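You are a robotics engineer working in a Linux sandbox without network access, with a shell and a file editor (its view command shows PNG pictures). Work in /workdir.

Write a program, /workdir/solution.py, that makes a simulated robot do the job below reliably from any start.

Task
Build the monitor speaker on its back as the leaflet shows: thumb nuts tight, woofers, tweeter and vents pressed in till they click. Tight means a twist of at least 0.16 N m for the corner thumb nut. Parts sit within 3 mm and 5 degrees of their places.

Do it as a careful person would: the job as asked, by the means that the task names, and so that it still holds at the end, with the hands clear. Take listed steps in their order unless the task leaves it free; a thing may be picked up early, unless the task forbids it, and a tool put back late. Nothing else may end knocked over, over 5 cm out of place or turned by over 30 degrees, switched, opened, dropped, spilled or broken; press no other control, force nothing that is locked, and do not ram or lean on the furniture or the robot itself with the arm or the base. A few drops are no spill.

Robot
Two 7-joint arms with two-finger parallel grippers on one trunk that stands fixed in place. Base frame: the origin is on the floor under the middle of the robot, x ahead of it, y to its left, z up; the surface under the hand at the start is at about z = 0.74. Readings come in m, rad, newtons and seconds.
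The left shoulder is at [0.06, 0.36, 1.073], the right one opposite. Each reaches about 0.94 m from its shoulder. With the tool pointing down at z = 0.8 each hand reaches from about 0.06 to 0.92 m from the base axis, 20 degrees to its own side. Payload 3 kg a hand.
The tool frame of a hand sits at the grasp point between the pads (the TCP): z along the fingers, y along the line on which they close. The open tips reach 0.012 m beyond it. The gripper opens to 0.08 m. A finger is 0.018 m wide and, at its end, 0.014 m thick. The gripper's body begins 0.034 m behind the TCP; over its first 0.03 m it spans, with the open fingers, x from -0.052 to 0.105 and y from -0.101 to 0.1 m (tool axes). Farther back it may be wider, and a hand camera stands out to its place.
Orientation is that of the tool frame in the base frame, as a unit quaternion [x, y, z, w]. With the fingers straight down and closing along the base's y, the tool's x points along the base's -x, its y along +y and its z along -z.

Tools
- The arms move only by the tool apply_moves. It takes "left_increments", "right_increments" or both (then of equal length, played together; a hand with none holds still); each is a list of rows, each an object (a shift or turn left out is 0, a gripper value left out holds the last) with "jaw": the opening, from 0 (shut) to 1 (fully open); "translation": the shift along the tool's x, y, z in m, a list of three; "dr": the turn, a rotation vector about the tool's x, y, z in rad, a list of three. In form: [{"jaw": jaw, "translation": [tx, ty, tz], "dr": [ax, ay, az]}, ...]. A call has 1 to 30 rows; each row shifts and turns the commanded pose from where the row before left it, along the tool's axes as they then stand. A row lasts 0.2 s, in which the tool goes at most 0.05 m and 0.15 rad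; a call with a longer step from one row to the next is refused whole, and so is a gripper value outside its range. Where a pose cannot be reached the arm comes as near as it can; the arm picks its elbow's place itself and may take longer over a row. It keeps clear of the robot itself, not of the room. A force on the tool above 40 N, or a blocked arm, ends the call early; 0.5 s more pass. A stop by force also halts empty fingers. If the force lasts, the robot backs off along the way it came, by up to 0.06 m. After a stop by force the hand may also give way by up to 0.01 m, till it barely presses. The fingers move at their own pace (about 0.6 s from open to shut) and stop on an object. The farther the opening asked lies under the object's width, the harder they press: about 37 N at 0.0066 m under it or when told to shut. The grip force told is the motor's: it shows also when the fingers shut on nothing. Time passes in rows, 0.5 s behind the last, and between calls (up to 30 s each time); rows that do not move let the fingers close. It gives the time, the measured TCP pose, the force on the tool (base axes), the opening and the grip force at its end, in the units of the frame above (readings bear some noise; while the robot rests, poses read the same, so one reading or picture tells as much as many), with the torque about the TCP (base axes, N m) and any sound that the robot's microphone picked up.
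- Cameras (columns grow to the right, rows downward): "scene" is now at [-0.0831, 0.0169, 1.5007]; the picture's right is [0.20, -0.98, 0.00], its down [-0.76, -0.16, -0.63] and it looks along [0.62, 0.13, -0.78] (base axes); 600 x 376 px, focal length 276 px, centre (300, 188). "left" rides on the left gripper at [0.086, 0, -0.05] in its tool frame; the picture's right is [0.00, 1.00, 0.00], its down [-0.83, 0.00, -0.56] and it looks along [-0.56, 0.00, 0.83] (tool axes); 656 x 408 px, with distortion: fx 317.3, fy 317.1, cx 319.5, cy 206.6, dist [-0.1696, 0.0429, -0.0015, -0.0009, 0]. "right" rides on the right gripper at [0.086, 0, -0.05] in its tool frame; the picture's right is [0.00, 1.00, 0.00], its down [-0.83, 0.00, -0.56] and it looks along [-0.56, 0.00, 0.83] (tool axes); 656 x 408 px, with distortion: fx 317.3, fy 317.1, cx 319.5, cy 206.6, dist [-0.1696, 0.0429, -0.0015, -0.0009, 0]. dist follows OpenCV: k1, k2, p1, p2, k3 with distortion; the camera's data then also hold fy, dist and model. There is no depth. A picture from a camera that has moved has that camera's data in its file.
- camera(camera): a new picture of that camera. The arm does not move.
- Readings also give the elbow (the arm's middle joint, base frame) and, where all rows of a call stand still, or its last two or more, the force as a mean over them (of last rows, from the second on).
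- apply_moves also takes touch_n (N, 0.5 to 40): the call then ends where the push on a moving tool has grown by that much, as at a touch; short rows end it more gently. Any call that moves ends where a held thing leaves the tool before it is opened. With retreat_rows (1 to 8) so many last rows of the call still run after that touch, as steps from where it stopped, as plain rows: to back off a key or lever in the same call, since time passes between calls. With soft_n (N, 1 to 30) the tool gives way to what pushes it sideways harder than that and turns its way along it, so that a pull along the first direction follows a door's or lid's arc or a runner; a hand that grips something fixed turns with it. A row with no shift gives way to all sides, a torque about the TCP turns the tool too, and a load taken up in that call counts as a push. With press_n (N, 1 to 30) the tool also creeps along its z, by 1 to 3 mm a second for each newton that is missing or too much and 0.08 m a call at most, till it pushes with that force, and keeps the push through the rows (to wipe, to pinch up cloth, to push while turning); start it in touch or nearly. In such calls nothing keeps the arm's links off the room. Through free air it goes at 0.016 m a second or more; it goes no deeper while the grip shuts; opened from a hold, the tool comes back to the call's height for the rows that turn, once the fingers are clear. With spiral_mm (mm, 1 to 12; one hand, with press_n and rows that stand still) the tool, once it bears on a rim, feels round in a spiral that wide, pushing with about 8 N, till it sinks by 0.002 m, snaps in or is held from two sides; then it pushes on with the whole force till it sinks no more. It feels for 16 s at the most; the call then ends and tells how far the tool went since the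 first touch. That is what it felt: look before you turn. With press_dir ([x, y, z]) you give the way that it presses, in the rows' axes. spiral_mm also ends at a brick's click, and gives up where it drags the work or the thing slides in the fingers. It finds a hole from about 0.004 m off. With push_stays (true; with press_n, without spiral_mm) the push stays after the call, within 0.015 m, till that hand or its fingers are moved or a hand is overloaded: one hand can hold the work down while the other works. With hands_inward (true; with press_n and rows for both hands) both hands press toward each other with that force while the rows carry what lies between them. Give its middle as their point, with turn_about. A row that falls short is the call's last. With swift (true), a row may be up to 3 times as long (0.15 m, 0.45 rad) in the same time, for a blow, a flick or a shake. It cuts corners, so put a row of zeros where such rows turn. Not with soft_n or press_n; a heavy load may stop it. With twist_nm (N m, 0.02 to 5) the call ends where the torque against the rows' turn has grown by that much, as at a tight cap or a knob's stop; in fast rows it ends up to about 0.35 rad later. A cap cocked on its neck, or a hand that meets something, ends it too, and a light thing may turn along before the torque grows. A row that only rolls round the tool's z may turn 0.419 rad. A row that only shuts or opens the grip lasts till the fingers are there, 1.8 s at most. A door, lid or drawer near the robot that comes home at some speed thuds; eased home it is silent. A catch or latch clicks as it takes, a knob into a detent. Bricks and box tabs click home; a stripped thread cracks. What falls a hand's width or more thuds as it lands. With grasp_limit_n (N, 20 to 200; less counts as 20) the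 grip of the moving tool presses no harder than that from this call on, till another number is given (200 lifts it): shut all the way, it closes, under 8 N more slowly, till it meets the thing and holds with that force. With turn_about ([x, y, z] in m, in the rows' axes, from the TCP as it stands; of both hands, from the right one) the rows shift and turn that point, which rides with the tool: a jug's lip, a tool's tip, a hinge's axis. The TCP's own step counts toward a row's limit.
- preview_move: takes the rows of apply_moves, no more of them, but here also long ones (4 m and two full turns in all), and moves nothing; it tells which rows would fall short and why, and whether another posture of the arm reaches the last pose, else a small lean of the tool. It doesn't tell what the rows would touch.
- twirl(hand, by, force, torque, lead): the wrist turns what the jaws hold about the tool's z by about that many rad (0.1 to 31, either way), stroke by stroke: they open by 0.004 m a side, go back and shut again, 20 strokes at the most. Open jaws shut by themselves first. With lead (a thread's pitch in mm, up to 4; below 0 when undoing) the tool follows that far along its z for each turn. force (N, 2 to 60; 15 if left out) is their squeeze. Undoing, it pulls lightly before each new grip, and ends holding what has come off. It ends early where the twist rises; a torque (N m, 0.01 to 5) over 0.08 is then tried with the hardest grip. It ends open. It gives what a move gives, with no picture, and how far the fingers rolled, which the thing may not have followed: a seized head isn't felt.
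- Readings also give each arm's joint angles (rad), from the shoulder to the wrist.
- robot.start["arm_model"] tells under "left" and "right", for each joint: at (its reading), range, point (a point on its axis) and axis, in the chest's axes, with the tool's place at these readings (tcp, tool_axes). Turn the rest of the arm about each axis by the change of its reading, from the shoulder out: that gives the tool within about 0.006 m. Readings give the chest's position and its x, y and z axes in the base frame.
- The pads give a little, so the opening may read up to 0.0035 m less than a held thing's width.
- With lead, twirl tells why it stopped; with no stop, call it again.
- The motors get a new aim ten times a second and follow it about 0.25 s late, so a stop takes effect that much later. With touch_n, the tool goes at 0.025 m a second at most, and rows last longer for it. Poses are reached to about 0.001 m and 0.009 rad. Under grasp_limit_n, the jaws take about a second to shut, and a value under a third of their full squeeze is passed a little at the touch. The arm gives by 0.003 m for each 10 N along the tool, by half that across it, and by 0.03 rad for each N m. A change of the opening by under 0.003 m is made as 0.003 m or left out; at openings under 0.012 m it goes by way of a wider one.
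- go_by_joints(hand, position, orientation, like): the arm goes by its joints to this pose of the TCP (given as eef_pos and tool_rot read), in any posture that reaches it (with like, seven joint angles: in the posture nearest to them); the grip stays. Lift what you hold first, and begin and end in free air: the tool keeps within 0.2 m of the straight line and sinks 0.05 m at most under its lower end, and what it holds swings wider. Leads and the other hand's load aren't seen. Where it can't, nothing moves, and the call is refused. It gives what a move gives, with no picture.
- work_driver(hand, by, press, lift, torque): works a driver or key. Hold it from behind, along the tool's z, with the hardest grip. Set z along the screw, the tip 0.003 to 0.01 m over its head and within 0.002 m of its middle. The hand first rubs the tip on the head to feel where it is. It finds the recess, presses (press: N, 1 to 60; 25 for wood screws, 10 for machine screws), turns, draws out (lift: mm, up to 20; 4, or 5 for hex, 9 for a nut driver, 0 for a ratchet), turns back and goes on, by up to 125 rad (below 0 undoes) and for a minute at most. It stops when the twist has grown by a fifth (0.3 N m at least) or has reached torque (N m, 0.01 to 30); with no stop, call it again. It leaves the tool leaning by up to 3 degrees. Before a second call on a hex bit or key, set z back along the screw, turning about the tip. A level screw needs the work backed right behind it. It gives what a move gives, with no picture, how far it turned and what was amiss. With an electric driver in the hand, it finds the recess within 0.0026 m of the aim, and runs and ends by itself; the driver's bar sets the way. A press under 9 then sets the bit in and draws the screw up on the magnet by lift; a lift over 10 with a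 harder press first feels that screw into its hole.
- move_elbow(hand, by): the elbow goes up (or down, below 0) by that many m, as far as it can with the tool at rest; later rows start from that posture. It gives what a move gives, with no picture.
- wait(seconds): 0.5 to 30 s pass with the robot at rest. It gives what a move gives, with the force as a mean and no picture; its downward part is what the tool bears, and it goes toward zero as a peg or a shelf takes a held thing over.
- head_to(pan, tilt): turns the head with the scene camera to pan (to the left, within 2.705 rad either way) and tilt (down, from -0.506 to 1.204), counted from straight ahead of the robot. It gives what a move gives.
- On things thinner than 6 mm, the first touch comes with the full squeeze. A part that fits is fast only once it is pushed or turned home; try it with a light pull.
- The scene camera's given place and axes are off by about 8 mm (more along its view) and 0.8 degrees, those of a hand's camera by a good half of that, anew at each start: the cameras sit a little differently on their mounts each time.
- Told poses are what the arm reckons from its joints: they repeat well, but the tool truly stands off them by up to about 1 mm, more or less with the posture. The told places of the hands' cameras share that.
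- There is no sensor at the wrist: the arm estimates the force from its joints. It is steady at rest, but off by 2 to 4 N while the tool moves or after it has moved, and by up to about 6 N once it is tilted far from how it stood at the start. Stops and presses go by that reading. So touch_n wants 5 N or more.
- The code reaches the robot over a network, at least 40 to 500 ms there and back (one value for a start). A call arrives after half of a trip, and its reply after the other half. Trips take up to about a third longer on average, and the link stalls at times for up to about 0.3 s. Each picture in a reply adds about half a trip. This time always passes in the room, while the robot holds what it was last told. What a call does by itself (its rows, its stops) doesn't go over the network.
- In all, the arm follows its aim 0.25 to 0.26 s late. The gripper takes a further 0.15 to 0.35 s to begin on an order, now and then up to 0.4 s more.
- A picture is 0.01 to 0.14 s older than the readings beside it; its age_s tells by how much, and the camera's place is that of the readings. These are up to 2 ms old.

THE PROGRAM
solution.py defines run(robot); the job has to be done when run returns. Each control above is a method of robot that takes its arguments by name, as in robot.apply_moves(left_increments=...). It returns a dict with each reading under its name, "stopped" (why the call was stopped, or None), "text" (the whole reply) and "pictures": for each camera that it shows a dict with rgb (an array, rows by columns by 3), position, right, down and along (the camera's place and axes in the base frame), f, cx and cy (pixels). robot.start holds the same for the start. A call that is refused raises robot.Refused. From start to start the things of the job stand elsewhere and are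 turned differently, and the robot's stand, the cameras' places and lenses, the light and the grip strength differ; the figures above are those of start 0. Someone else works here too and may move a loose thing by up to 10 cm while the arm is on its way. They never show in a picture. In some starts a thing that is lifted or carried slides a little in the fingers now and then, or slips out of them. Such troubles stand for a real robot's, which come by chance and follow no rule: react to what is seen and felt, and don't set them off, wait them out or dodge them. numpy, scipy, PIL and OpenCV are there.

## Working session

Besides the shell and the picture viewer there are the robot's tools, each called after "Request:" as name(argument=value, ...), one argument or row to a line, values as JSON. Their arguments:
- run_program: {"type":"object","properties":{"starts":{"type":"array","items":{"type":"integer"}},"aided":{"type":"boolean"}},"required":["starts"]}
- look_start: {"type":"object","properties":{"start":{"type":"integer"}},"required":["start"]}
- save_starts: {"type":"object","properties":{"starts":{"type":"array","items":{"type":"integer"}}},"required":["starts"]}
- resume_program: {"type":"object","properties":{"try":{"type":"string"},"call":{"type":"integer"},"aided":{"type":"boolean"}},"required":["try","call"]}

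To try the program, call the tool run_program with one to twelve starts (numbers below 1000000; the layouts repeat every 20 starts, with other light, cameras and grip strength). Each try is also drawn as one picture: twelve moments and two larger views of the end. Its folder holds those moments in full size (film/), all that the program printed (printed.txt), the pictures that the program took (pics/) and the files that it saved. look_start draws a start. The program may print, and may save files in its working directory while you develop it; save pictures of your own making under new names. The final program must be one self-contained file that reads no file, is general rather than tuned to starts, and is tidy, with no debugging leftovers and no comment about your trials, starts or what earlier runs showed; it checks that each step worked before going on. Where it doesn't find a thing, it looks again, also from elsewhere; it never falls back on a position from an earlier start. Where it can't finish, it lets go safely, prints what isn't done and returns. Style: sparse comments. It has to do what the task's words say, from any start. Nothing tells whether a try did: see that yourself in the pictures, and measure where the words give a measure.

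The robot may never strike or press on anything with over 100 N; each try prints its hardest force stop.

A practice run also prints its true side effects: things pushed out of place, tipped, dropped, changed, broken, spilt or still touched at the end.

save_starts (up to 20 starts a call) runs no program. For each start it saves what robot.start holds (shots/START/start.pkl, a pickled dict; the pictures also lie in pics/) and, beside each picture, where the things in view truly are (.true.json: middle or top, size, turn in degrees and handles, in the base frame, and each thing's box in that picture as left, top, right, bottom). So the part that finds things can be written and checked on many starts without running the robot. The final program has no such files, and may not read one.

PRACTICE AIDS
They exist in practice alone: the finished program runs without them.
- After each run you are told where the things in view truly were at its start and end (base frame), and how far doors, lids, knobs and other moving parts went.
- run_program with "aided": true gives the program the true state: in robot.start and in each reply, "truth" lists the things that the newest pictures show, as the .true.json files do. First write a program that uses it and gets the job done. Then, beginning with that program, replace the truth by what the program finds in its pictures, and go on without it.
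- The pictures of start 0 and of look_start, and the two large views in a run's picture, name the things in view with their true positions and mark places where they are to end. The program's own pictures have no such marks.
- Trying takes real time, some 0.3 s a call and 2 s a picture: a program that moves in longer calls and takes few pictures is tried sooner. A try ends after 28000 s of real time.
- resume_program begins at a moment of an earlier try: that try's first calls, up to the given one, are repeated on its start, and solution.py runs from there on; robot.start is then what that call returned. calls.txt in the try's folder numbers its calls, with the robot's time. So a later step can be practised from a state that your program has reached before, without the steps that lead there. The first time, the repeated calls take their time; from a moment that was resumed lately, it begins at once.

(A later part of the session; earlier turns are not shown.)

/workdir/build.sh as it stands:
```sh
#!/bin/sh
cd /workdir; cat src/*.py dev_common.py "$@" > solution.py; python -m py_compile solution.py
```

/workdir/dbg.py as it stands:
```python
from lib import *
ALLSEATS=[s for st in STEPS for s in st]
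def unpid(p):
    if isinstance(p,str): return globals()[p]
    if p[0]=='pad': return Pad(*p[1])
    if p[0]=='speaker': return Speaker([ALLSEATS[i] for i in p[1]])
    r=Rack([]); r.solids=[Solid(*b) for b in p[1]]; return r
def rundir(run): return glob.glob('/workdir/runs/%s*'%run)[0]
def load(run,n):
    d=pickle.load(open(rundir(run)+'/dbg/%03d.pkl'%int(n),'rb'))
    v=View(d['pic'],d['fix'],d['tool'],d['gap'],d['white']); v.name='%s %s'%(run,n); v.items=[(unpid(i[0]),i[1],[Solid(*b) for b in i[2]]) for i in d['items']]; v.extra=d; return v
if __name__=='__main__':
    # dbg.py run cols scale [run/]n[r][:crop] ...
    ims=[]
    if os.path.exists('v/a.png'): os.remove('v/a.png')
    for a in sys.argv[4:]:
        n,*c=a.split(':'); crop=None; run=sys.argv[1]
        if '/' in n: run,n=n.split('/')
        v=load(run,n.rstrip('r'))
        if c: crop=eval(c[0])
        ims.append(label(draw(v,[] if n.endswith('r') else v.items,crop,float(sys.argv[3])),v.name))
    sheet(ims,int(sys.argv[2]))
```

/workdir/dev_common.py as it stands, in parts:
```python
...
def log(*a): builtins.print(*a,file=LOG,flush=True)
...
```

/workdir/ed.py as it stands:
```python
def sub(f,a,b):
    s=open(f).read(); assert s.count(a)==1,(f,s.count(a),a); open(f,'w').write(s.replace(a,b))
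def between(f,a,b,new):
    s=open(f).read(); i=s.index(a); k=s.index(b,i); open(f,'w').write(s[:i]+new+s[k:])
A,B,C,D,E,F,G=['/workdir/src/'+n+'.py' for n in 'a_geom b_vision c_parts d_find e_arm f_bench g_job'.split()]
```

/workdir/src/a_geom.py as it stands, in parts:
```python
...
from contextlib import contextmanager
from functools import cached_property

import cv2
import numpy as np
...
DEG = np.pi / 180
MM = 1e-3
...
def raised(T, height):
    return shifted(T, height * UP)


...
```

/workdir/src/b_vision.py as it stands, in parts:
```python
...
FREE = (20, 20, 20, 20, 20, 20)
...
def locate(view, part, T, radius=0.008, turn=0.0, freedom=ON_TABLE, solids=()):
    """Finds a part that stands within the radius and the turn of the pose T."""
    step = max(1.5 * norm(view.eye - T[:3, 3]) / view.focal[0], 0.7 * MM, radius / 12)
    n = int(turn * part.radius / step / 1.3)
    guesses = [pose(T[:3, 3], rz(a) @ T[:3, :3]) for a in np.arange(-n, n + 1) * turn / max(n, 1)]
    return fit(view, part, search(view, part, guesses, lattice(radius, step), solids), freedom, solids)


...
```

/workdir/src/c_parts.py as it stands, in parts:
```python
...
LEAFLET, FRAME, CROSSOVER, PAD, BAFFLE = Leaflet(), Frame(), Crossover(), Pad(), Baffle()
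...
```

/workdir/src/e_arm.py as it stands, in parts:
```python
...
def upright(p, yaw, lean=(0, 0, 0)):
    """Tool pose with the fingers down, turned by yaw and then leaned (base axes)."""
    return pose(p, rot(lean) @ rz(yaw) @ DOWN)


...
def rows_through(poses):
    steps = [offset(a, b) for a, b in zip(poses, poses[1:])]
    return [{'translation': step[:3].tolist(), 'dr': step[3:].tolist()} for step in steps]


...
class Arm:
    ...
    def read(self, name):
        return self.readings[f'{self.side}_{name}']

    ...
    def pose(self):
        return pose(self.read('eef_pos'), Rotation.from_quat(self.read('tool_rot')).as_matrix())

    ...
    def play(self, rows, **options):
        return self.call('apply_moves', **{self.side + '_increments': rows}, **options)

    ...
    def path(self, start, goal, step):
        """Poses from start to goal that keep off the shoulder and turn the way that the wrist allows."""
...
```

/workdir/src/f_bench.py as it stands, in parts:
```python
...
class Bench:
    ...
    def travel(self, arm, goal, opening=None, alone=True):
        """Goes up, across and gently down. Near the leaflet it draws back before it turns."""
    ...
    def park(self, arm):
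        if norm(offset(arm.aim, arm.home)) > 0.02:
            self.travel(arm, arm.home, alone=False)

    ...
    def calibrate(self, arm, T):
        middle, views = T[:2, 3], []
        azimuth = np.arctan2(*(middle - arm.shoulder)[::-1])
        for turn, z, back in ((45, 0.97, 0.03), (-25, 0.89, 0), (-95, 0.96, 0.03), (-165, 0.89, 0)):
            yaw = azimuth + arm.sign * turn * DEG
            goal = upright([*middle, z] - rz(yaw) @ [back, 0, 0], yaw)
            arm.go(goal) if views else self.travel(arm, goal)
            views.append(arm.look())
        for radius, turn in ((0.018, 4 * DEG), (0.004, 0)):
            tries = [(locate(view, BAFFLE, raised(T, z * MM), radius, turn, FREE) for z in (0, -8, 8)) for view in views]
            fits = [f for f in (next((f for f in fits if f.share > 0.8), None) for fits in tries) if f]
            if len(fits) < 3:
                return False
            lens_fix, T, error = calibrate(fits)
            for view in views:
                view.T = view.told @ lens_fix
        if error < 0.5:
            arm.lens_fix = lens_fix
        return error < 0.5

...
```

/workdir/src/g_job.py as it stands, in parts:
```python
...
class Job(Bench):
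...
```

```bash
cd /workdir && python - <<'E'
from ed import *
between(F,"            tries = [(locate(view, BAFFLE","            if len(fits) < 3:","""            fits = []
            for view in views:
                tries = (locate(view, BAFFLE, raised(T, z * MM), radius, turn, FREE) for z in (0, -8, 8))
                fits += islice((found for found in tries if found.share > 0.8), 1)
""")
sub(A,"from functools import cached_property\n","from functools import cached_property\nfrom itertools import islice\n")
E
grep -n -B9 -m1 "PRINT damping pad: the left" runs/020_start102/log.txt | cut -c1-330; grep -A8 -m1 "PRINT damping pad: the left" runs/020_start102/log.txt | cut -c1-330;  echo; grep -n -B9 -m1 "PRINT thumb nut: the left" runs/020_start104/log.txt | cut -c1-330; grep -A8 -m1 "PRINT thumb nut: the left" runs/020_start104/log.txt | cut -c1-330; echo;  grep -n -B6 -m1 "PRINT short side board: the left" runs/020_start109/log.txt | cut -c1-330
```

```text
98-PRINT inspect crossover board [-0.1  0.1  0.2 -0.4 -0.4  0.6] 0.7 0.72 103
99-====== 58 damping pad [-63.   0.]
100--- pick left damping pad 
101-  #59 135s l x3  [498.5  34.7 929. ] -86.6 [ 0.  0. -0.] g35.6 0N 
102-  #60 138s l x10  [338.9 284.1 928.3] -11.6 [ 0. -0.  0.] g75.6 0N 
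103-  #61 144s l x3 touch=12 [338.5 284.8 812.2] -11.7 [-1.  0. -0.] g75.6 0N 
104- loc 21 damping pad [-0.41  1.22  0.  ] [ 0.    0.   -0.04] 1.00 n72
105-  #63 146s l x1 touch=12 [338.3 285.  810. ] -11.7 [-1.  1.  0.] g75.6 0N 
106-  #64 146s l x1 touch=9 [338.4 285.  810. ] -11.7 [-1.  1.  0.] g75.6 0N 
107:PRINT damping pad: the left arm did not get where it was sent
PRINT damping pad: the left arm did not get where it was sent
-- pick left damping pad 
  #65 149s l x3  [338.9 285.2 929.8] -11.6 [0. 0. 1.] g75.6 0N 
  #66 150s l x1  [339.5 285.7 929.8] -12.2 [0. 0. 1.] g75.6 0N 
  #67 156s l x3 touch=12 [338.5 286.  809.1] -12.2 [-0. -1.  0.] g75.6 0N 
 loc 22 damping pad [-0.05 -0.11  0.  ] [0.   0.   0.08] 0.99 n71
  #69 157s l x1 touch=12 [338.4 285.9 809.1] -12.2 [ 0. -1.  0.] g75.6 0N 
  #70 158s l x1 touch=9 [338.4 285.9 809.1] -12.2 [-0. -1.  0.] g75.6 0N 
PRINT damping pad: the left arm did not get where it was sent

523-  #367 824s r twirl by=0.6 force=40 torqu=0.18 [727.4 -29.7 849.3] 2.9 [ 0.  0. -0.] g34.0 0N fingers rolled: 0.262 | strokes: 2 | stopped: the twist at the wrist rose to the torque asked for
524-  #368 826s r x1 grasp=200 [727.4 -29.6 849.3] 2.9 [ 0.  0. -0.] g31.0 0N 
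525-  #369 828s r x3  [727.1 -30.3 879. ] 2.9 [ 1.  2. -1.] g31.0 0N 
526-====== 369 thumb nut [-104.  -49.]
527--- pick left thumb nut 
528-  #370 829s r x2  [727.8 -29.7 929.9] 2.9 [ 0.  1. -1.] g31.0 0N 
529-  #371 834s r x14  [ 353.9 -502.  1050.9] 0.5 [ 1.  0. -0.] g31.0 0N 
530-  #372 839s l x20  [ 351.9 -334.7  930.6] -112.4 [-2.  0. -1.] g36.3 0N 
531-  #373 840s l x1 touch=9 [ 352.  -334.7  930.7] -112.3 [-2. -0. -1.] g36.3 0N 
532:PRINT thumb nut: the left arm did not get where it was sent
PRINT thumb nut: the left arm did not get where it was sent
-- pick left thumb nut 
  #374 842s l x1  [ 352.  -334.7  930.7] -112.3 [-2. -0. -1.] g36.3 0N 
  #375 843s l x1 touch=9 [ 352.  -334.7  930.7] -112.3 [-2. -0. -1.] g36.3 0N 
PRINT thumb nut: the left arm did not get where it was sent
-- pick left thumb nut 
  #376 844s l x1  [ 352.  -334.7  930.7] -112.3 [-2.  0. -1.] g36.3 0N 
  #377 846s l x1 touch=9 [ 352.  -334.7  930.7] -112.3 [-2.  0. -1.] g36.3 0N 
PRINT thumb nut: the left arm did not get where it was sent

547--- watch left 
548- loc 81 speaker frame [ 5.95 -2.16 -1.78] [ 0.    0.   -0.22] 0.54 n278
549- held 81 short side board [ 1.6 -0.1 -0.1] [ 0.  -1.3  0. ] 0.38 n45
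550-   -> [111.53 111.7 ] [103.9  -1.2 125.6] [ -0.2   0.  -90.2]
551-  #372 647s l x1 touch=12 [599.9 172.5 905.9] 3.6 [-0.  1. -1.] g5.7 30N stopped in row 1 (left hand): TOUCH
552-  #373 648s l x1 touch=9 [599.8 172.6 904.5] 3.6 [-0.  0.  0.] g5.7 29N stopped in row 1 (left hand): TOUCH
553:PRINT short side board: the left arm did not get where it was sent
```

```bash
cd /workdir && cat > dev_x4.py <<'E'
def run(robot):
    j=Job(robot); a=j.arms[0]
    log(robot.start['arm_model']['left'])
    j.park(a); j.park(j.arms[1])
    def pv(*Ts):
        poses=[a.aim]
        for T in Ts: poses+=a.path(poses[-1],T,0.045)
        keep_=[poses[0]]+[poses[i] for i in np.linspace(1,len(poses)-1,min(30,len(poses)-1)).round().astype(int)]
        r=robot.preview_move(left_increments=rows_through(keep_)); return r['text']
    for p,yaw in (((.338,.285),-12),((.338,.285),78),((.338,.285),-102),((.352,-.346),-112),((.352,-.346),-60),((.45,-.28),-112)):
        log(p,yaw,pv(upright([*p,.93],yaw*DEG),upright([*p,.76],yaw*DEG)))
    for p,yaw in (((.338,.285),-12),((.352,-.346),-112)):
        try:
            j.travel(a,upright([*p,.93],yaw*DEG)); log(a.read('joint angles'),a.read('elbow'))
            log(pv(upright([*p,.84],yaw*DEG)))
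        except Trouble as t: log(t,a.read('joint angles'),a.read('elbow'),a.readings['text'])
E
./build.sh dev_x4.py; cat t_reach.py | head -30
```

```text
from lib import *
import json
SL,SR=np.array([.06,.36]),np.array([.06,-.36])
for n in range(20):
    th={}
    for f in glob.glob(f'shots/{n}/pics/*.true.json'):
        for t in json.load(open(f))['things']: th[(t['name'],tuple(t['centre']))]=t
    th=list(th.values()); fr=[t for t in th if t['name']=='speaker frame'][0]; F=flat(*fr['centre'][:2],0,fr['yaw']*DEG)
    d=lambda p:'%d/%d'%(norm(p[:2]-SL)*100+.5,norm(p[:2]-SR)*100+.5)
    s=lambda L:' '.join(d(apply(F,np.array([x,y,0])*MM)) for x,y in L)
    o=lambda nm:' '.join(d(np.array(t['centre'])) for t in th if t['name']==nm)
    print(n,'yaw',int(fr['yaw']),'| C',s([(0,0)]),'| S',s([(104,0),(-104,0)]),'| N',s([(104*a,49*b) for a,b in CORNERS]),'| rack',o('long side board'),'| bf',o('front baffle'),'| x',o('crossover board'),'| t',o('tweeter'),'| v',o('bass vent'),'| p',o('damping pad'))
```

Request:
run_program(
  starts=[102],
)

```text
start 102: the program ran to its end; ended at 14 s after 12 calls; force stops 0; side effects: none; picture: runs/021_start102/film.png
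truly, at the start (base frame, m): speaker frame middle [0.499, 0.034, 0.792], turned -87.0 degrees; crossover board middle [0.314, -0.159, 0.75], turned -129.0 degrees; damping pad middle [0.599, 0.217, 0.755], turned -27.0 degrees; damping pad middle [0.342, 0.288, 0.755], turned 168.0 degrees; long side board middle [0.467, 0.303, 0.783], turned -89.0 degrees; long side board middle [0.512, 0.304, 0.783], turned -89.0 degrees; short side board middle [0.42, 0.36, 0.783], turned -89.0 degrees; short side board middle [0.423, 0.244, 0.783], turned -89.0 degrees; front baffle middle [0.344, 0.029, 0.758], turned -94.0 degrees; corner thumb nut middle [0.631, -0.189, 0.747], turned -1.0 degrees; corner thumb nut middle [0.358, -0.286, 0.747], turned -24.0 degrees; corner thumb nut middle [0.659, -0.239, 0.747], turned 93.0 degrees; corner thumb nut middle [0.54, -0.383, 0.747], turned -94.0 degrees; tweeter middle [0.482, -0.166, 0.752], turned -150.0 degrees; bass vent middle [0.412, -0.149, 0.751], turned 145.0 degrees; bass vent middle [0.481, -0.367, 0.751], turned -114.0 degrees
truly, at the end (base frame, m): speaker frame middle [0.499, 0.034, 0.792], turned -87.0 degrees; crossover board middle [0.314, -0.159, 0.75], turned -129.0 degrees; damping pad middle [0.599, 0.217, 0.755], turned -27.0 degrees; long side board middle [0.467, 0.303, 0.783], turned -89.0 degrees; long side board middle [0.512, 0.304, 0.783], turned -89.0 degrees; short side board middle [0.42, 0.36, 0.783], turned -89.0 degrees; short side board middle [0.423, 0.244, 0.783], turned -89.0 degrees; front baffle middle [0.344, 0.029, 0.758], turned -94.0 degrees; corner thumb nut middle [0.631, -0.189, 0.747], turned -1.0 degrees; corner thumb nut middle [0.358, -0.286, 0.747], turned -24.0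 degrees; corner thumb nut middle [0.659, -0.239, 0.747], turned 93.0 degrees; corner thumb nut middle [0.54, -0.383, 0.747], turned -94.0 degrees; tweeter middle [0.482, -0.166, 0.752], turned -150.0 degrees; bass vent middle [0.412, -0.149, 0.751], turned 145.0 degrees; bass vent middle [0.481, -0.367, 0.751], turned -114.0 degrees; woofer middle [0.641, -0.069, 0.759], turned -140.0 degrees
```

```bash
cd /workdir && cut -c1-1500 runs/021_start102/log.txt
```

```text
{'at': [0.33388, -0.12113, 0.09617, 2.41047, 0.01536, 0.85224, 0.41853], 'range': [[-2.86234, 2.86234], [-1.72788, 1.72788], [-2.86234, 2.86234], [0.10472, 3.03687], [-2.86234, 2.86234], [-0.57596, 3.12414], [-3.64774, 2.07694]], 'point': [[0.06, 0.36, 0.0], [0.06, 0.36, 0.0], [0.0239, 0.3725, 0.3137], [0.0983, 0.3383, 0.3236], [0.4114, 0.1974, 0.1328], [0.4114, 0.1974, 0.1328], [0.4917, 0.1616, 0.0258]], 'axis': [[0.0, 0.0, -1.0], [0.3278, 0.9448, 0.0], [0.1142, -0.0396, -0.9927], [0.4162, 0.9092, 0.0116], [-0.6873, 0.3063, 0.6586], [0.4071, 0.9134, 0.0001], [0.0003, -0.0002, 1.0]], 'slides': [False, False, False, False, False, False, False], 'tcp': [0.4917, 0.1617, -0.0742], 'tool_axes': [[-1.0, 0.0007, 0.0003], [0.0007, 1.0, 0.0002], [-0.0003, 0.0002, -1.0]]}
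  #1 2s l x9  [ 349.4  499.3 1050.1] -0.1 [-0. -0. -0.] g79.9 0N 
  #2 5s r x8  [ 349.9 -500.1 1050.2] 0.0 [ 0. -1.  0.] g79.9 0N 
(0.338, 0.285) -12 every row is in reach
(0.338, 0.285) 78 every row is in reach
(0.338, 0.285) -102 every row is in reach
(0.352, -0.346) -112 every row is in reach
(0.352, -0.346) -60 every row is in reach
(0.45, -0.28) -112 every row is in reach
  #3 9s l x6  [336.7 285.5 930. ] -11.9 [-1. -0.  1.] g79.9 0N 
[0.614, -0.637, -0.461, 3.033, -0.412, 0.738, 0.34] [-0.024, 0.464, 1.3709]
every row is in reach
  #4 14s l x15  [ 350.7 -345.7  930.2] -112.2 [-1.  0.  0.] g79.9 0N 
[1.23, 0.855, -0.082, 1.136, 0.07, 1.157, -0.81] [0.164, 0.0869, 1.2181]
every row is in reach
```

```bash
cd /workdir && ls runs/020_start102; sed -n 62,66p runs/020_start102/calls.txt | cut -c1-400; cat > dev_x5.py <<'E'
def run(robot):
    j=Job(robot); a=j.arms[0]
    log(a.read('joint angles'),a.read('elbow'),a.pose[:3,3])
    r=robot.preview_move(left_increments=[{'translation':[0,0,.01]}]*4); log(r['text'])
    r=a.play([{'translation':[0,0,.01]}]*1); log(r['text'])
E
./build.sh dev_x5.py
```

```text
calls.txt
dbg
film
film.png
log.txt
pics
printed.txt
solution.py
state
62 144.1 s camera
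63 145.5 s apply_moves
64 146.5 s apply_moves
65 148.7 s apply_moves
66 149.8 s apply_moves
```

Request:
resume_program(
  try="020_start102",
  call=64,
)

```text
start 102: the program ran to its end; ended at 148 s after 2 calls; force stops 0; side effects: none; picture: runs/022_start102/film.png
truly, at the start (base frame, m): speaker frame middle [0.499, 0.034, 0.792], turned -87.0 degrees; crossover board middle [0.314, -0.159, 0.75], turned -129.0 degrees; damping pad middle [0.599, 0.217, 0.755], turned -27.0 degrees; damping pad middle [0.342, 0.288, 0.755], turned 168.0 degrees; long side board middle [0.467, 0.303, 0.783], turned -89.0 degrees; long side board middle [0.512, 0.304, 0.783], turned -89.0 degrees; short side board middle [0.42, 0.36, 0.783], turned -89.0 degrees; short side board middle [0.423, 0.244, 0.783], turned -89.0 degrees; front baffle middle [0.344, 0.029, 0.758], turned -94.0 degrees; corner thumb nut middle [0.631, -0.189, 0.747], turned -1.0 degrees; corner thumb nut middle [0.358, -0.286, 0.747], turned -24.0 degrees; corner thumb nut middle [0.659, -0.239, 0.747], turned 93.0 degrees; corner thumb nut middle [0.54, -0.383, 0.747], turned -94.0 degrees; tweeter middle [0.482, -0.166, 0.752], turned -150.0 degrees; bass vent middle [0.412, -0.149, 0.751], turned 145.0 degrees; bass vent middle [0.481, -0.367, 0.751], turned -114.0 degrees
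truly, at the end (base frame, m): speaker frame middle [0.499, 0.034, 0.792], turned -87.0 degrees; crossover board middle [0.498, 0.033, 0.764], turned -87.0 degrees; damping pad middle [0.599, 0.217, 0.755], turned -27.0 degrees; damping pad middle [0.342, 0.288, 0.755], turned 168.0 degrees; long side board middle [0.467, 0.303, 0.783], turned -89.0 degrees; long side board middle [0.512, 0.304, 0.783], turned -89.0 degrees; short side board middle [0.42, 0.36, 0.783], turned -89.0 degrees; short side board middle [0.423, 0.244, 0.783], turned -89.0 degrees; front baffle middle [0.344, 0.029, 0.758], turned -94.0 degrees; corner thumb nut middle [0.631, -0.189, 0.747], turned -1.0 degrees; corner thumb nut middle [0.358, -0.286, 0.747], turned -24.0 degrees; corner thumb nut middle [0.659, -0.239, 0.747], turned 93.0 degrees; corner thumb nut middle [0.54, -0.383, 0.747], turned -94.0 degrees; tweeter middle [0.482, -0.166, 0.752], turned -150.0 degrees; bass vent middle [0.412, -0.149, 0.751], turned 145.0 degrees; bass vent middle [0.481, -0.367, 0.751], turned -114.0 degrees
```

```bash
cd /workdir && cut -c1-1200 runs/022_start102/log.txt | grep -v "^right\|chest\|^head"
```

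```text
[1.646, -0.056, -1.529, 3.033, -0.45, 0.12, 0.361] [0.1431, 0.3678, 1.389] [0.34 0.28 0.81]
left hand would fall short: row 1, 2, 3, 4 (row 1: joint 4 at its end (1 is at the shoulder); short by 0.01 m and 0.0 rad; another posture of the arm reaches the last pose)
  #1 148s l x1  [338.6 285.  809.8] -11.7 [-1.  1.  0.] g75.6 0N 
t: 148.0
left_eef_pos: [0.3386, 0.285, 0.8098]
left_tool_rot: [0.102, 0.995, -0.002, 0.001]
left_force: [-0.6, 0.7, 0.3]
left_moment: [-0.27, -0.11, 0.17]
left_finger_gap: 0.0756
left_finger_force: 0.1
left_joint angles: [1.646, -0.056, -1.529, 3.033, -0.45, 0.12, 0.361]
left_elbow: [0.1431, 0.3678, 1.389]
left hand out of reach, approached as far as the arm can: row 1 (row 1: joint 4 at its end (1 is at the shoulder); short by 0.01 m and 0.0 rad)
left joints allow a turn about the tool's z of: [0.0, -1.745]
```

```bash
cd /workdir && awk '/====== .* short/{c++} c==2' runs/020_start109/log.txt | grep -v "^  #.* x1  " | head -64 | cut -c1-140
```

```text
====== 296 short side board [104.   0.]
-- pick left short side board 
  #297 515s r x15  [ 350.4 -500.4 1050.6] -0.1 [ 1. -0. -2.] g79.8 0N 
  #298 516s l x2  [611.1 -36.1 928.6] 3.1 [ 0.  1. -1.] g16.4 0N 
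  #299 520s l x14  [675.7 394.8 929. ] -104.8 [-0.  1. -1.] g24.4 0N 
  #300 520s l x1 touch=12 [675.9 394.3 927.1] -104.8 [0. 1. 1.] g24.4 0N 
 loc 65 board rack [0.47 1.03 0.  ] [0.   0.   0.04] 0.83 n535
  #302 525s l x3 touch=12 [675.9 395.6 832.2] -104.8 [ 0.  0. -0.] g24.4 0N 
  #304 527s l x5 touch=8 [676.5 396.2 812.8] -104.8 [1. 0. 0.] g24.4 0N 
  #305 529s l x1 grasp=200 [676.5 395.6 812.8] -104.7 [ 1. -0.  0.] g5.5 30N 
  #306 530s l x3  [676.3 395.9 842.3] -104.7 [ 1.  1. -1.] g5.5 30N 
-- approach left 
  #307 531s l x2  [676.5 395.6 929.2] -104.7 [ 0.  1. -1.] g5.5 30N 
  #308 534s l x14  [599.2 172.6 928.8] 2.7 [ 0.  1. -1.] g5.5 30N 
 loc 66 speaker frame [ 0.21  0.16 -1.13] [0.   0.   0.01] 0.75 n294
  #310 538s r x15  [611.5 -28.  965.7] 93.3 [-0. -1.  1.] g79.8 0N 
-- watch left 
 loc 67 speaker frame [ 5.71 -0.5  -1.56] [ 0.    0.   -0.28] 0.57 n290
 held 67 short side board [-1.1  0.2  0.7] [ 0.  -0.3 -0. ] 0.48 n56
   -> [111.12 111.13] [103.8   0.1 125.1] [  0.1  -0.1 -90.4]
  #312 541s l x1 touch=12 [599.2 172.6 894.9] 3.3 [ 0.  0. -1.] g5.5 30N 
 loc 68 speaker frame [ 0.34 -0.02 -0.53] [ 0.   0.  -0.1] 0.67 n180
-- watch left 
 loc 69 speaker frame [ 5.73 -1.87 -1.58] [ 0.    0.   -0.23] 0.61 n299
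 held 69 short side board [-1.6  0.4 -0.1] [-0.2 -0.4 -0. ] 0.56 n63
   -> [76.3  77.11] [104.6  -1.6  90.7] [ -0.1  -0.7 -89.8]
  #315 543s l x1 touch=12 [598.1 171.3 891.5] 3.3 [ 1.  1. -2.] g5.5 30N 
-- sway_down left   
  #319 550s l x24 touch=7 [598.1 171.6 882.1] 3.3 [ 2.  2. -1.] g5.5 30N 
   -> True [103.7   0.3  77.9] [  0.4  -0.2 -89.8]
-- watch left 
 loc 70 speaker frame [ 5.76 -2.02 -1.51] [ 0.    0.   -0.27] 0.59 n270
 held 70 short side board [ 0.1  0.2 -0.9] [-0.  -0.1 -0. ] 0.60 n58
   -> [64.87 64.71] [103.9   0.3  78.8] [  0.4  -0.2 -89.7]
  #321 552s l x1 touch=12 [598.1 171.6 880.2] 3.3 [ 1. -0. -0.] g5.5 30N 
  #322 555s l x14 touch=8 [598.8 172.  818.8] 3.3 [-1.  0.  1.] g5.5 29N stopped in row 14 (left hand): TOUCH
  #323 556s l x1 touch=8 [598.7 172.  818.7] 2.7 [0. 1. 6.] g5.5 30N 
  #325 559s l x5  [596.9 172.7 874.9] 2.9 [ 1. -0. -1.] g16.4 0N 
-- inspect right short side board  
 loc 71 speaker frame [ 5.66 -1.93 -2.15] [ 0.    0.   -0.23] 0.62 n284
 held 71 short side board [ 4.2  0.1 -0.4] [-0.   0.1  0. ] 0.75 n54
PRINT inspect short side board [ 4.2  0.1 -0.4 -0.   0.1  0. ] -0.4 0.75 54
PRINT short side board: it does not sit right
-- pick left short side board 
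  #327 563s r x15  [ 350.7 -500.3 1049.4] -0.2 [ 2.  2. -0.] g79.8 0N 
  #328 564s l x2  [596.7 172.7 930. ] 2.7 [-1.  0.  0.] g16.4 0N 
  #329 570s l x23  [609.8 171.  932.4] -177.4 [ 1.  2. -1.] g24.4 0N 
 loc 72 short side board [-1.31  1.11  0.  ] [-0.   -0.    0.08] 0.79 n38
 loc 72 short side board [-17.12   0.28   0.  ] [-0.   -0.    0.17] 0.84 n42
  #331 574s l x3 touch=12 [608.6 172.9 837.1] -177.3 [ 0.  0. -1.] g24.4 0N 
  #335 578s l x5 touch=8 [609.7 172.2 816.6] -176.7 [0. 1. 0.] g24.4 0N 
  #336 579s l x1 grasp=200 [609.7 172.3 816.2] -176.7 [0. 2. 0.] g5.7 30N 
  #337 581s l x3  [609.1 172.4 846.5] -176.7 [ 3.  1. -2.] g5.7 30N 
-- approach left 
  #338 582s l x2  [609.6 173.3 929.5] -176.7 [-0.  2. -1.] g5.7 30N 
  #339 587s l x23  [599.5 173.2 930.3] 3.3 [0. 1. 0.] g5.7 30N 
 loc 73 speaker frame [-0.01  0.03 -0.79] [0.   0.   0.15] 0.75 n296
  #341 592s r x15  [611.5 -28.8 967.4] 92.9 [-0. -0.  0.] g79.8 0N 
-- watch left 
 loc 74 speaker frame [ 5.39 -1.57 -1.9 ] [ 0.    0.   -0.22] 0.56 n285
 held 74 short side board [ 1.5  0.3 -3.8] [-0.1  0.4 -0. ] 0.65 n74
   -> [115.18 115.61] [104.2   1.7 129.4] [ 0.3 -0.1 90. ]
  #343 594s l x1 touch=12 [601.  172.4 892.8] 3.7 [ 2.  1. -1.] g5.7 30N 
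 loc 75 speaker frame [-0.34 -0.13 -0.29] [0.   0.   0.01] 0.70 n182
```

```bash
cd /workdir && awk '/====== .* short/{c++} c==1' runs/020_start100/log.txt | grep -v "^  #.* x1  " | grep -v "^--" | sed -n '18,75p;175,215p' | cut -c1-140
```

```text
   -> [109.79 109.68] [-103.2   -2.3  123.7] [ -0.1   0.2 -89.9]
  #183 366s l x1 touch=12 [599.4  41.2 899.2] 2.6 [-1.  0.  1.] g5.4 29N 
 loc 46 speaker frame [ 0.14  0.37 -0.19] [ 0.    0.   -0.04] 0.76 n276
 loc 47 speaker frame [ 2.89 -9.15 -0.4 ] [ 0.    0.   -0.67] 0.56 n212
 held 47 short side board [0.6 0.4 0.6] [-0.1 -0.8 -0. ] 0.68 n79
   -> [77.51 78.64] [-104.4   -0.1   92.1] [ -0.7  -0.5 -89.9]
  #187 370s l x1 touch=12 [599.   40.7 895. ] 2.5 [-0.  0.  0.] g5.4 29N 
  #190 378s l x24 touch=7 [599.1  40.1 886.7] 2.7 [-0.  1.  0.] g5.4 29N 
   -> True [-104.4    0.2   79.6] [ -0.2   0.1 -89.8]
 loc 48 speaker frame [ 2.82 -9.7   0.14] [ 0.    0.   -0.64] 0.56 n192
 held 48 short side board [-0.8  0.1  1.3] [ 0.1  1.1 -0. ] 0.57 n63
   -> [64.96 63.44] [-104.4    0.6   78.2] [  0.6   1.  -89.8]
  #192 380s l x1 touch=12 [599.5  40.3 885.6] 2.2 [-0.  1. -0.] g5.4 29N 
  #193 384s l x14 touch=8 [599.   40.6 819.2] 2.3 [-1.  4.  1.] g5.4 29N 
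  #195 387s l x4  [598.6  39.6 879.5] 2.3 [-1.  0. -1.] g16.4 0N 
 loc 49 speaker frame [ 2.35 -9.13  0.05] [ 0.    0.   -0.45] 0.57 n303
 loc 49 speaker frame [ 2.44 -9.14 -0.24] [ 0.    0.   -0.48] 0.56 n300
 held 49 short side board [ 4.6  0.4 -3.5] [0.1 0.1 0. ] 0.74 n96
PRINT inspect short side board [ 4.6  0.4 -3.5  0.1  0.1  0. ] -3.5 0.74 96
PRINT short side board: it does not sit right
  #197 392s r x15  [ 350.5 -501.5 1051.7] -0.1 [ 2. -2. -1.] g80.0 0N 
  #198 394s l x2  [598.2  39.3 928.3] 2.3 [-1.  0. -1.] g16.4 0N 
  #199 397s l x12  [566.8 443.8 929. ] -90.5 [-0. -1. -0.] g24.4 0N 
  #200 398s l x1 touch=12 [566.7 443.9 926.5] -90.2 [-0. -0.  0.] g24.4 0N 
 loc 50 board rack [ 0.04 -0.15  0.  ] [ 0.    0.   -0.01] 0.89 n563
  #202 404s l x3 touch=12 [566.8 443.4 831.6] -90.2 [-1. -0.  0.] g24.4 0N 
  #206 408s l x5 touch=8 [566.2 444.1 813. ] -90.3 [-1.  1.  2.] g24.4 0N 
  #207 410s l x1 grasp=200 [566.3 444.  813.1] -90.3 [-1.  1.  2.] g5.4 29N 
  #208 412s l x3  [565.8 443.8 842.8] -90.3 [ 0.  0. -2.] g5.4 29N 
  #209 414s l x2  [566.7 444.2 929.4] -90.3 [-1.  0. -1.] g5.4 29N 
  #210 418s l x12  [601.8  42.3 931.5] 2.3 [ 0. -0. -1.] g5.4 29N 
 loc 51 speaker frame [-0.08 -0.35 -0.2 ] [ 0.    0.   -0.05] 0.70 n315
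  #212 422s r x15  [ 608.5 -159.   970.5] 92.6 [ 0. -1. -1.] g80.0 0N 
 loc 52 speaker frame [ 2.35 -8.33  0.2 ] [ 0.    0.   -0.38] 0.55 n183
 held 52 short side board [-0.7  0.5  3.2] [-0.1  0.2 -0. ] 0.61 n71
   -> [109.1  108.32] [-102.5   -1.5  122.7] [  0.3   0.5 -89.6]
  #214 426s l x1 touch=12 [600.5  41.4 901.2] 2.9 [-0.  0.  1.] g5.4 29N 
 loc 53 speaker frame [ 0.11  0.08 -0.24] [0.   0.   0.01] 0.74 n272
 loc 54 speaker frame [ 2.62 -8.01 -0.17] [ 0.   0.  -0.6] 0.51 n131
 held 54 short side board [-0.2  0.3  0.8] [-0.1 -0.6  0. ] 0.79 n93
   -> [77.64 78.08] [-104.    -0.9   91.9] [ -0.3  -0.2 -90.2]
  #220 432s l x1 touch=12 [599.6  40.7 896.8] 2.3 [-1.  1. -0.] g5.4 29N 
  #223 440s l x24 touch=7 [599.5  40.  889. ] 2.4 [-2.  2.  3.] g5.4 29N 
   -> True [-104.    -0.4   80.3] [  0.   -0.1 -90.1]
 loc 55 speaker frame [ 1.68 -9.14  0.74] [0.   0.   0.04] 0.52 n134
 held 55 short side board [-0.3  0.3  0.7] [-0.1  0.7 -0. ] 0.56 n63
   -> [66.08 65.06] [-103.6    0.2   79.6] [  0.7   0.4 -90.1]
  #225 442s l x1 touch=12 [598.7  39.9 888.6] 2.4 [-1.  1.  2.] g5.4 29N 
  #226 443s l x10 touch=8 [598.9  39.7 888.6] 2.4 [-1.  1.  0.] g5.4 29N stopped in row 3 (left hand): TOUCH
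  #227 446s l x12 press=6 [599.2  39.5 888.5] 2.4 [-0.  2.  7.] g5.4 29N 
  #228 448s l x10 touch=8 [599.9  39.  888.4] 2.4 [-0.  0.  1.] g5.4 29N stopped in row 2 (left hand): TOUCH
  #229 451s l x12 press=6 [599.5  38.8 888.2] 2.4 [-1.  1.  6.] g5.4 29N 
  #230 452s l x10 touch=8 [599.6  38.6 888.3] 2.4 [-0.  0.  1.] g5.4 29N stopped in row 2 (left hand): TOUCH
  #231 456s l x12 press=6 [599.5  38.9 888.2] 2.4 [ 0. -0.  6.] g5.4 28N 
  #232 457s l x2  [599.   39.2 901.4] 2.4 [ 0.  1. -2.] g5.4 30N 
 loc 56 speaker frame [ 2.54 -7.7  -0.32] [ 0.    0.   -0.66] 0.51 n132
 held 56 short side board [ 0.   0.3 -1.2] [-0.  -0.2 -0. ] 0.75 n87
   -> [79.09 79.34] [-104.6   -0.3   93.2] [ -0.4   0.1 -90.1]
PRINT short side board: the fingers missed the short side board
  #324 617s l x3  [566.4 444.  930.4] -90.4 [ 0. -0. -0.] g24.0 0N 
  #325 618s l x1 touch=12 [566.2 443.7 928.2] -90.3 [0. 0. 1.] g24.0 0N 
 loc 73 board rack [0.11 0.12 0.  ] [0. 0. 0.] 0.75 n472
  #327 624s l x3 touch=12 [565.9 443.8 833.3] -90.4 [0. 0. 2.] g24.0 0N 
  #331 629s l x5 touch=8 [565.7 443.6 812.9] -90.4 [ 0. -0.  1.] g24.0 0N 
  #332 630s l x1 grasp=200 [565.6 443.5 812.9] -90.4 [ 0. -0.  1.] g0.0 23N 
PRINT short side board: the fingers missed the short side board
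  #334 634s l x3  [565.8 443.8 929.1] -90.4 [ 2.  0. -1.] g24.0 0N 
  #335 635s l x1 touch=12 [565.7 443.4 927.8] -90.4 [ 1.  1. -0.] g24.0 0N 
 loc 74 board rack [-0.13  0.21  0.  ] [0.   0.   0.02] 0.73 n474
  #337 640s l x3 touch=12 [565.8 443.5 832.5] -90.4 [-0.  0.  1.] g24.0 0N 
  #340 644s l x5 touch=8 [565.6 443.6 813.2] -90.0 [0. 1. 1.] g24.0 0N 
  #341 646s l x1 grasp=200 [565.5 443.6 813.3] -90.0 [0. 1. 1.] g0.0 23N 
PRINT short side board: the fingers missed the short side board
  #343 649s l x3  [565.6 444.  929.2] -90.0 [ 0.  0. -0.] g24.0 0N 
  #344 650s l x1 touch=12 [565.5 443.8 928.2] -90.0 [-0. -0.  1.] g24.0 0N 
 loc 75 board rack [0.13 0.04 0.  ] [ 0.    0.   -0.01] 0.73 n471
  #346 655s l x3 touch=12 [565.5 443.6 832.7] -90.0 [-0.  0.  2.] g24.0 0N 
  #347 657s l x5 touch=8 [565.4 444.  813.3] -90.0 [-0. -0.  0.] g24.0 0N 
  #348 658s l x1 grasp=200 [565.3 444.  813.2] -90.0 [-0. -0.  0.] g0.0 23N 
PRINT short side board: the fingers missed the short side board
PRINT stopped: the fingers missed the short side board
  #350 661s l x3  [565.4 443.8 930.1] -90.0 [ 1. -0.  0.] g24.0 0N 
  #351 665s l x12  [ 349.7  499.7 1049.4] 0.2 [ 0.  1. -1.] g24.0 0N 
PRINT not done: a short side board is not fitted; a short side board is not fitted; a front baffle is not fitted; a thumb nut is not fitted;
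real 1069
```

```bash
cd /workdir && for s in 101 106 108; do awk '/====== .* woofer/{c++} c==2' runs/020_start$s/log.txt | grep "^ loc\|^ held\|PRINT insp" | head -8| cut -c1-140; done
```

```text
 loc 120 woofer [1.4  2.87 0.  ] [0. 0. 0.] 1.00 n100
 held 121 woofer [-0.   0.8 -0.4] [-0.2 -0.2  0. ] 0.83 n73
 loc 121 speaker frame [1.38 1.69 0.29] [0.  0.  0.1] 0.93 n80
 held 122 woofer [-0.5 -0.2  0.3] [-0.   0.2 -0. ] 0.81 n71
 loc 122 speaker frame [ 0.01 -0.4   0.29] [ 0.    0.   -0.04] 0.79 n53
 loc 123 speaker frame [0.23 3.8  0.49] [ 0.  0. -0.] 0.80 n43
 loc 123 woofer [-0.08 -3.21  0.9 ] [ 0.1 -0.   0. ] 0.99 n81
PRINT inspect woofer [ 0.9 -3.1  0.9  0.1  0.   0. ] 0.9 0.99 81
 loc 98 woofer [ 3.18 -2.02  0.  ] [0. 0. 0.] 0.99 n99
 held 99 woofer [-0.5  0.4 -0.1] [ 0.3 -0.2 -0. ] 0.85 n72
 loc 99 speaker frame [ 1.26  2.38 -0.02] [ 0.    0.   -0.31] 0.94 n81
 held 100 woofer [ 0.8 -0.3 -0.3] [ 0.1  0.2 -0. ] 0.87 n73
 loc 100 speaker frame [-0.36  0.28  0.2 ] [0.   0.   0.05] 0.82 n54
 loc 101 speaker frame [0.43 2.85 0.13] [ 0.    0.   -0.05] 0.87 n41
 loc 101 woofer [-0.16 -3.53  0.77] [ 0.02 -0.04  0.  ] 0.99 n81
PRINT inspect woofer [-3.  -1.8  0.8 -0.  -0.   0. ] 0.8 0.99 81
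 loc 115 woofer [-0.38  2.21  0.  ] [0. 0. 0.] 0.99 n99
 held 116 woofer [-0.3 -0.5 -0.2] [-0.2  0.2  0. ] 0.76 n64
 loc 116 speaker frame [ 0.48 -0.82 -0.5 ] [ 0.    0.   -0.07] 0.93 n75
 held 117 woofer [-0.4 -0.5  0.3] [ 0.3  0.1 -0. ] 0.76 n67
 loc 117 speaker frame [-0.35  0.32  0.07] [0.   0.   0.07] 0.88 n58
 loc 118 speaker frame [-2.62 -0.55 -0.24] [ 0.    0.   -0.05] 0.66 n35
 loc 118 speaker frame [-2.62 -0.55 -0.24] [ 0.    0.   -0.06] 0.66 n35
 loc 118 woofer [2.76 0.74 0.92] [-0.05  0.22 -0.  ] 1.00 n82
```

```bash
cd /workdir && python dbg.py 020_start101 2 1.2 122 123 020_start108/117 020_start108/118
```

```text
(no output)
```

View /workdir/v/a.png

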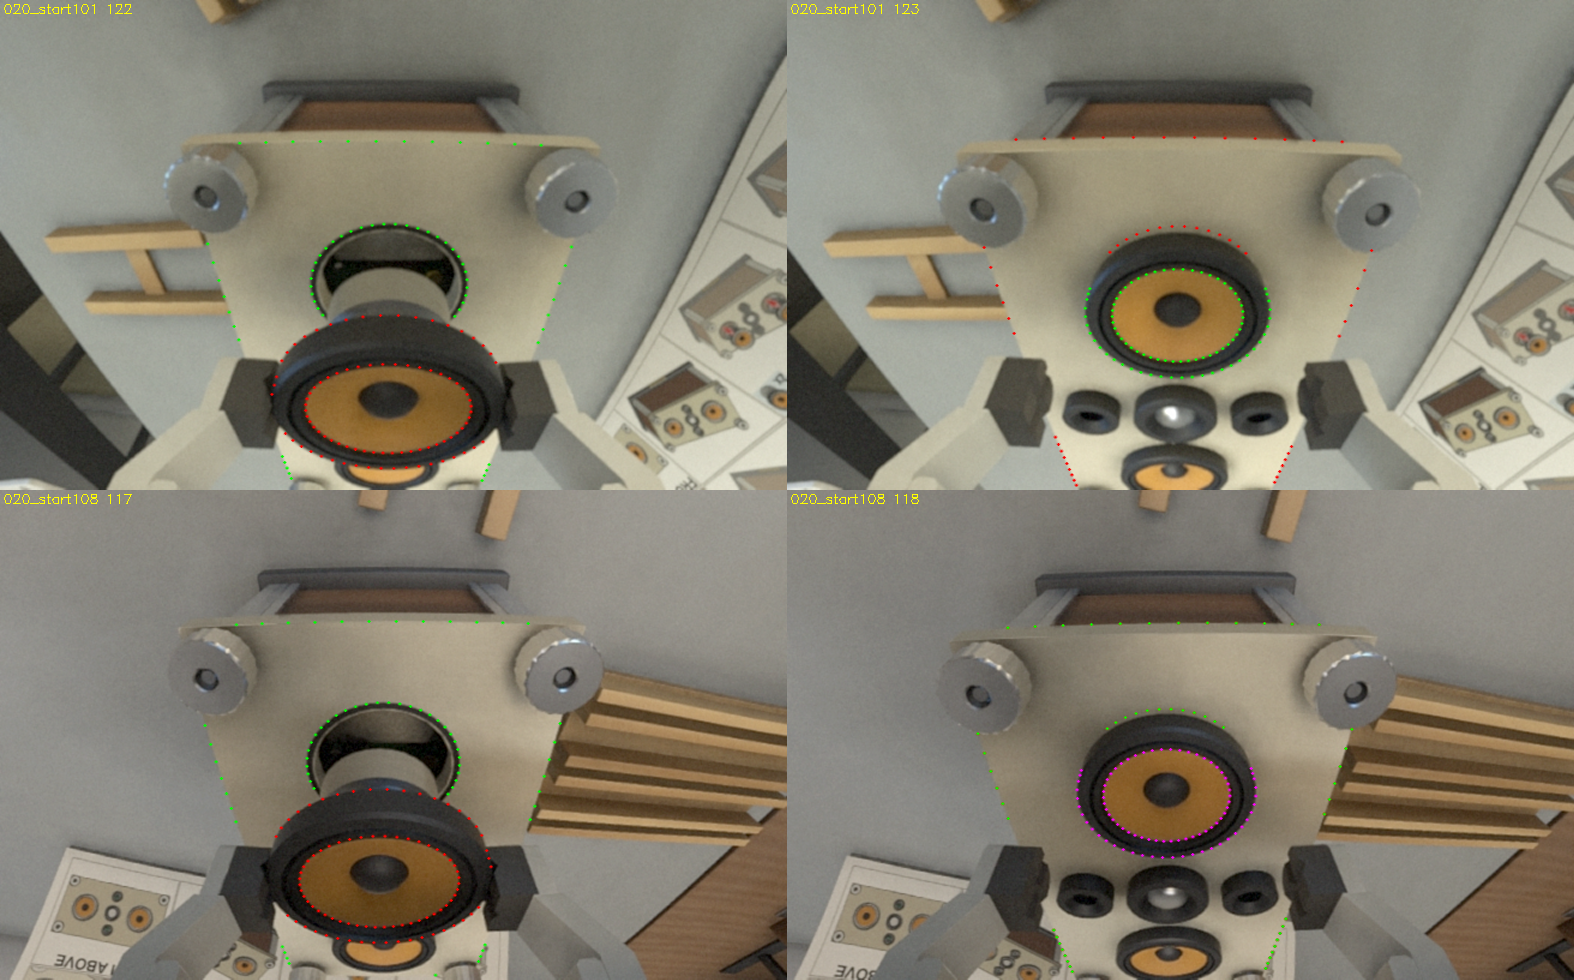

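```bash
cd /workdir && for s in 101 105 104; do grep -B9 -A12 -m1 "slipped" runs/020_start$s/log.txt | cut -c1-250; echo; done;  grep -h "stops so far" runs/020_start10[15]/log.txt | head -2 | cut -c1-300
```

```text
  #113 192s l x1  [622.4  53.9 930.4] -92.1 [-2.  0. -0.] g75.5 0N 
  #114 197s l x3 touch=12 [622.8  53.9 826.9] -92.1 [-1.  0. -0.] g75.5 0N 
 loc 29 damping pad [-0.38 -0.36  0.  ] [-0. -0.  0.] 0.92 n66
  #116 199s l x1 touch=12 [621.8  53.8 802.1] -92.1 [-1. -0. -1.] g75.5 0N 
  #117 199s l x1  [622.9  54.  801.8] -92.5 [-1.  0. -0.] g75.5 0N 
  #118 201s l x5 touch=8 [623.1  53.6 781.1] -92.6 [-1. -0. -0.] g75.5 0N 
  #119 202s l x1  [623.1  53.7 781.6] -92.5 [-1. -0. -0.] g50.7 3N 
  #120 203s l x1  [623.   53.5 784.9] -92.6 [-2.  0. -1.] g50.7 3N 
  #121 204s l x1 grasp=200 [622.8  53.7 786. ] -92.6 [-2.  0. -1.] g40.0 7N 
  #122 apply_moves TROUBLE the damping pad slipped out of the fingers [622.7  53.4 799.9] |stopped in row 2 (left hand): the held thing left the tool; the commanded pose is now the measured one
PRINT damping pad: the damping pad slipped out of the fingers
-- relay damping pad 
-- pick left damping pad 
  #123 206s l x3  [622.6  54.2 929.3] -92.5 [-1.  1. -2.] g39.6 0N 
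  #124 211s l x24  [622.7  50.8 930.9] 75.5 [-1.  0.  1.] g79.5 0N 
  #125 217s l x3 touch=12 [622.8  51.1 815.2] 75.4 [-2. -1.  1.] g79.5 0N 
 loc 30 damping pad [-3.49  4.86  0.  ] [ 0.    0.   -1.46] 0.50 n24
 loc 30 damping pad [-3.09 10.05  0.  ] [ 0.    0.   -0.63] 0.77 n37
  #127 218s l x1 touch=12 [619.7  61.5 790.8] 74.9 [-1.  0.  0.] g79.5 0N 
  #128 220s l x5 touch=8 [619.8  60.8 770.5] 74.9 [-2. -0.  0.] g79.5 0N 
  #129 221s l x1  [621.8  62.3 774.1] 74.9 [-1.  0.  1.] g53.3 2N stops so far: 1, the hardest at 40 N | stopped in row 1 (left hand): the force on the tool passed its limit at 40 N (the readings are from after the stop); the commanded pose is now th
  #130 222s l x1  [621.8  62.4 778. ] 75.0 [-1.  0. -0.] g52.5 1N stops so far: 1, the hardest at 40 N

  #83 184s l x1  [463.2 386.5 783.1] -128.7 [-1.  1. -1.] g67.5 0N 
  #84 185s l x1  [463.6 385.1 783. ] -128.7 [-2.  2. -0.] g67.5 0N 
  #85 186s l x1  [463.5 384.9 784.4] -128.7 [-3.  1. -0.] g67.5 0N 
  #86 188s l x5 touch=8 [463.2 385.3 764.3] -128.7 [-3.  1.  1.] g67.5 0N 
  #87 189s l x1  [463.3 385.3 764.7] -128.6 [-3.  1.  2.] g42.1 2N stopped in row 1 (left hand): the held thing left the tool; the commanded pose is now the measured one
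  #88 190s l x1  [463.1 385.3 768.8] -128.6 [-2.  0. -0.] g42.1 2N 
  #89 192s l x1 grasp=200 [463.2 385.3 768.7] -128.6 [-2.  0. -0.] g28.9 20N stopped in row 1 (left hand): the held thing left the tool; the commanded pose is now the measured one
  #90 194s l x3  [462.8 385.6 798.6] -128.6 [-4. -0. -1.] g28.6 18N 
-- approach left 
  #91 apply_moves TROUBLE the damping pad slipped out of the fingers [462.8 384.9 929.7] 
PRINT damping pad: the damping pad slipped out of the fingers
-- pick left damping pad 
  #92 196s l x1  [463.1 385.7 929.9] -128.6 [-2. -1.  0.] g68.3 0N 
  #93 202s l x3 touch=12 [463.5 385.8 809.6] -128.6 [-4. -0.  0.] g68.3 0N 
 loc 30 damping pad [-0.71  2.98  0.  ] [0.   0.   0.69] 1.00 n72
  #95 204s l x1 touch=12 [463.  388.8 784.8] -128.0 [-3. -0.  1.] g68.3 0N 
  #96 205s l x1  [462.6 388.3 784.4] -128.0 [-3. -1.  1.] g68.3 0N 
  #97 206s l x1  [462.5 388.1 784.7] -127.5 [-4.  0.  2.] g68.3 0N 
  #98 207s l x1  [462.1 388.1 783.5] -127.5 [-3. -0.  1.] g68.3 0N 
  #99 208s l x5 touch=8 [462.3 388.2 763.8] -127.5 [-1.  1.  1.] g68.3 0N 
  #100 210s l x1  [462.4 388.1 764.1] -127.5 [-2.  1.  3.] g41.3 3N stopped in row 1 (left hand): the held thing left the tool; the commanded pose is now the measured one
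  #101 211s l x1  [462.4 388.  767.8] -127.5 [-2.  0.  1.] g41.3 2N 

  #46 111s l x14  [ 433.5 -148.2  929.9] -95.9 [-2. -2. -2.] g43.9 0N 
  #47 117s l x3 touch=12 [ 433.8 -147.8  806.5] -95.8 [ 0. -3. -1.] g43.9 0N 
 loc 20 crossover board [5.01 3.34 0.  ] [ 0.    0.   -0.03] 0.91 n116
  #49 120s l x1 touch=12 [ 439.  -145.2  781.3] -95.8 [ 1. -1. -1.] g43.9 0N 
  #50 121s l x1  [ 438.5 -144.2  781.6] -95.8 [ 1. -1. -1.] g43.9 0N 
  #51 123s l x5 touch=8 [ 438.5 -144.5  762.2] -95.8 [ 0.  0. -1.] g43.9 0N 
  #52 125s l x1 grasp=200 [ 438.6 -144.5  762.5] -95.8 [ 1.  0. -0.] g25.7 34N 
  #53 126s l x3  [ 438.6 -144.1  791.9] -95.7 [ 1.  0. -2.] g25.7 34N 
-- approach left 
  #54 apply_moves TROUBLE the crossover board slipped out of the fingers [ 438.1 -144.   916. ] |stopped in row 4 (left hand): the held thing left the tool; the commanded pose is now the measured one
PRINT crossover board: the crossover board slipped out of the fingers
-- pick left crossover board 
  #55 129s l x1  [ 437.8 -144.   930. ] -95.8 [-1. -2. -1.] g0.0 25N 
  #56 131s l x1  [ 437.8 -144.   930.1] -95.8 [-2. -2. -1.] g43.9 0N 
  #57 136s l x3 touch=12 [ 438.2 -144.   807.1] -95.7 [-2. -2. -0.] g43.9 0N 
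 loc 21 crossover board [ 8.66 -0.4   0.  ] [ 0.    0.   -2.97] 0.53 n69
 loc 21 crossover board [ 9.08 -0.32  0.  ] [ 0.    0.   -4.08] 0.89 n117
  #59 139s l x1 touch=12 [ 447.2 -144.2  782.3] -100.0 [-1. -1. -1.] g43.9 0N 
  #60 141s l x5 touch=8 [ 447.  -143.9  762. ] -99.9 [-1. -1. -2.] g43.9 0N 
  #61 143s l x1 grasp=200 [ 446.9 -143.9  762. ] -99.9 [-1. -1. -2.] g25.7 34N 
  #62 145s l x3  [ 447.  -144.   791.9] -99.9 [-1. -1. -3.] g25.7 34N 
-- approach left 

  #129 221s l x1  [621.8  62.3 774.1] 74.9 [-1.  0.  1.] g53.3 2N stops so far: 1, the hardest at 40 N | stopped in row 1 (left hand): the force on the tool passed its limit at 40 N (the readings are from after the stop); the commanded pose is now the measured one
  #130 222s l x1  [621.8  62.4 778. ] 75.0 [-1.  0. -0.] g52.5 1N stops so far: 1, the hardest at 40 N
```

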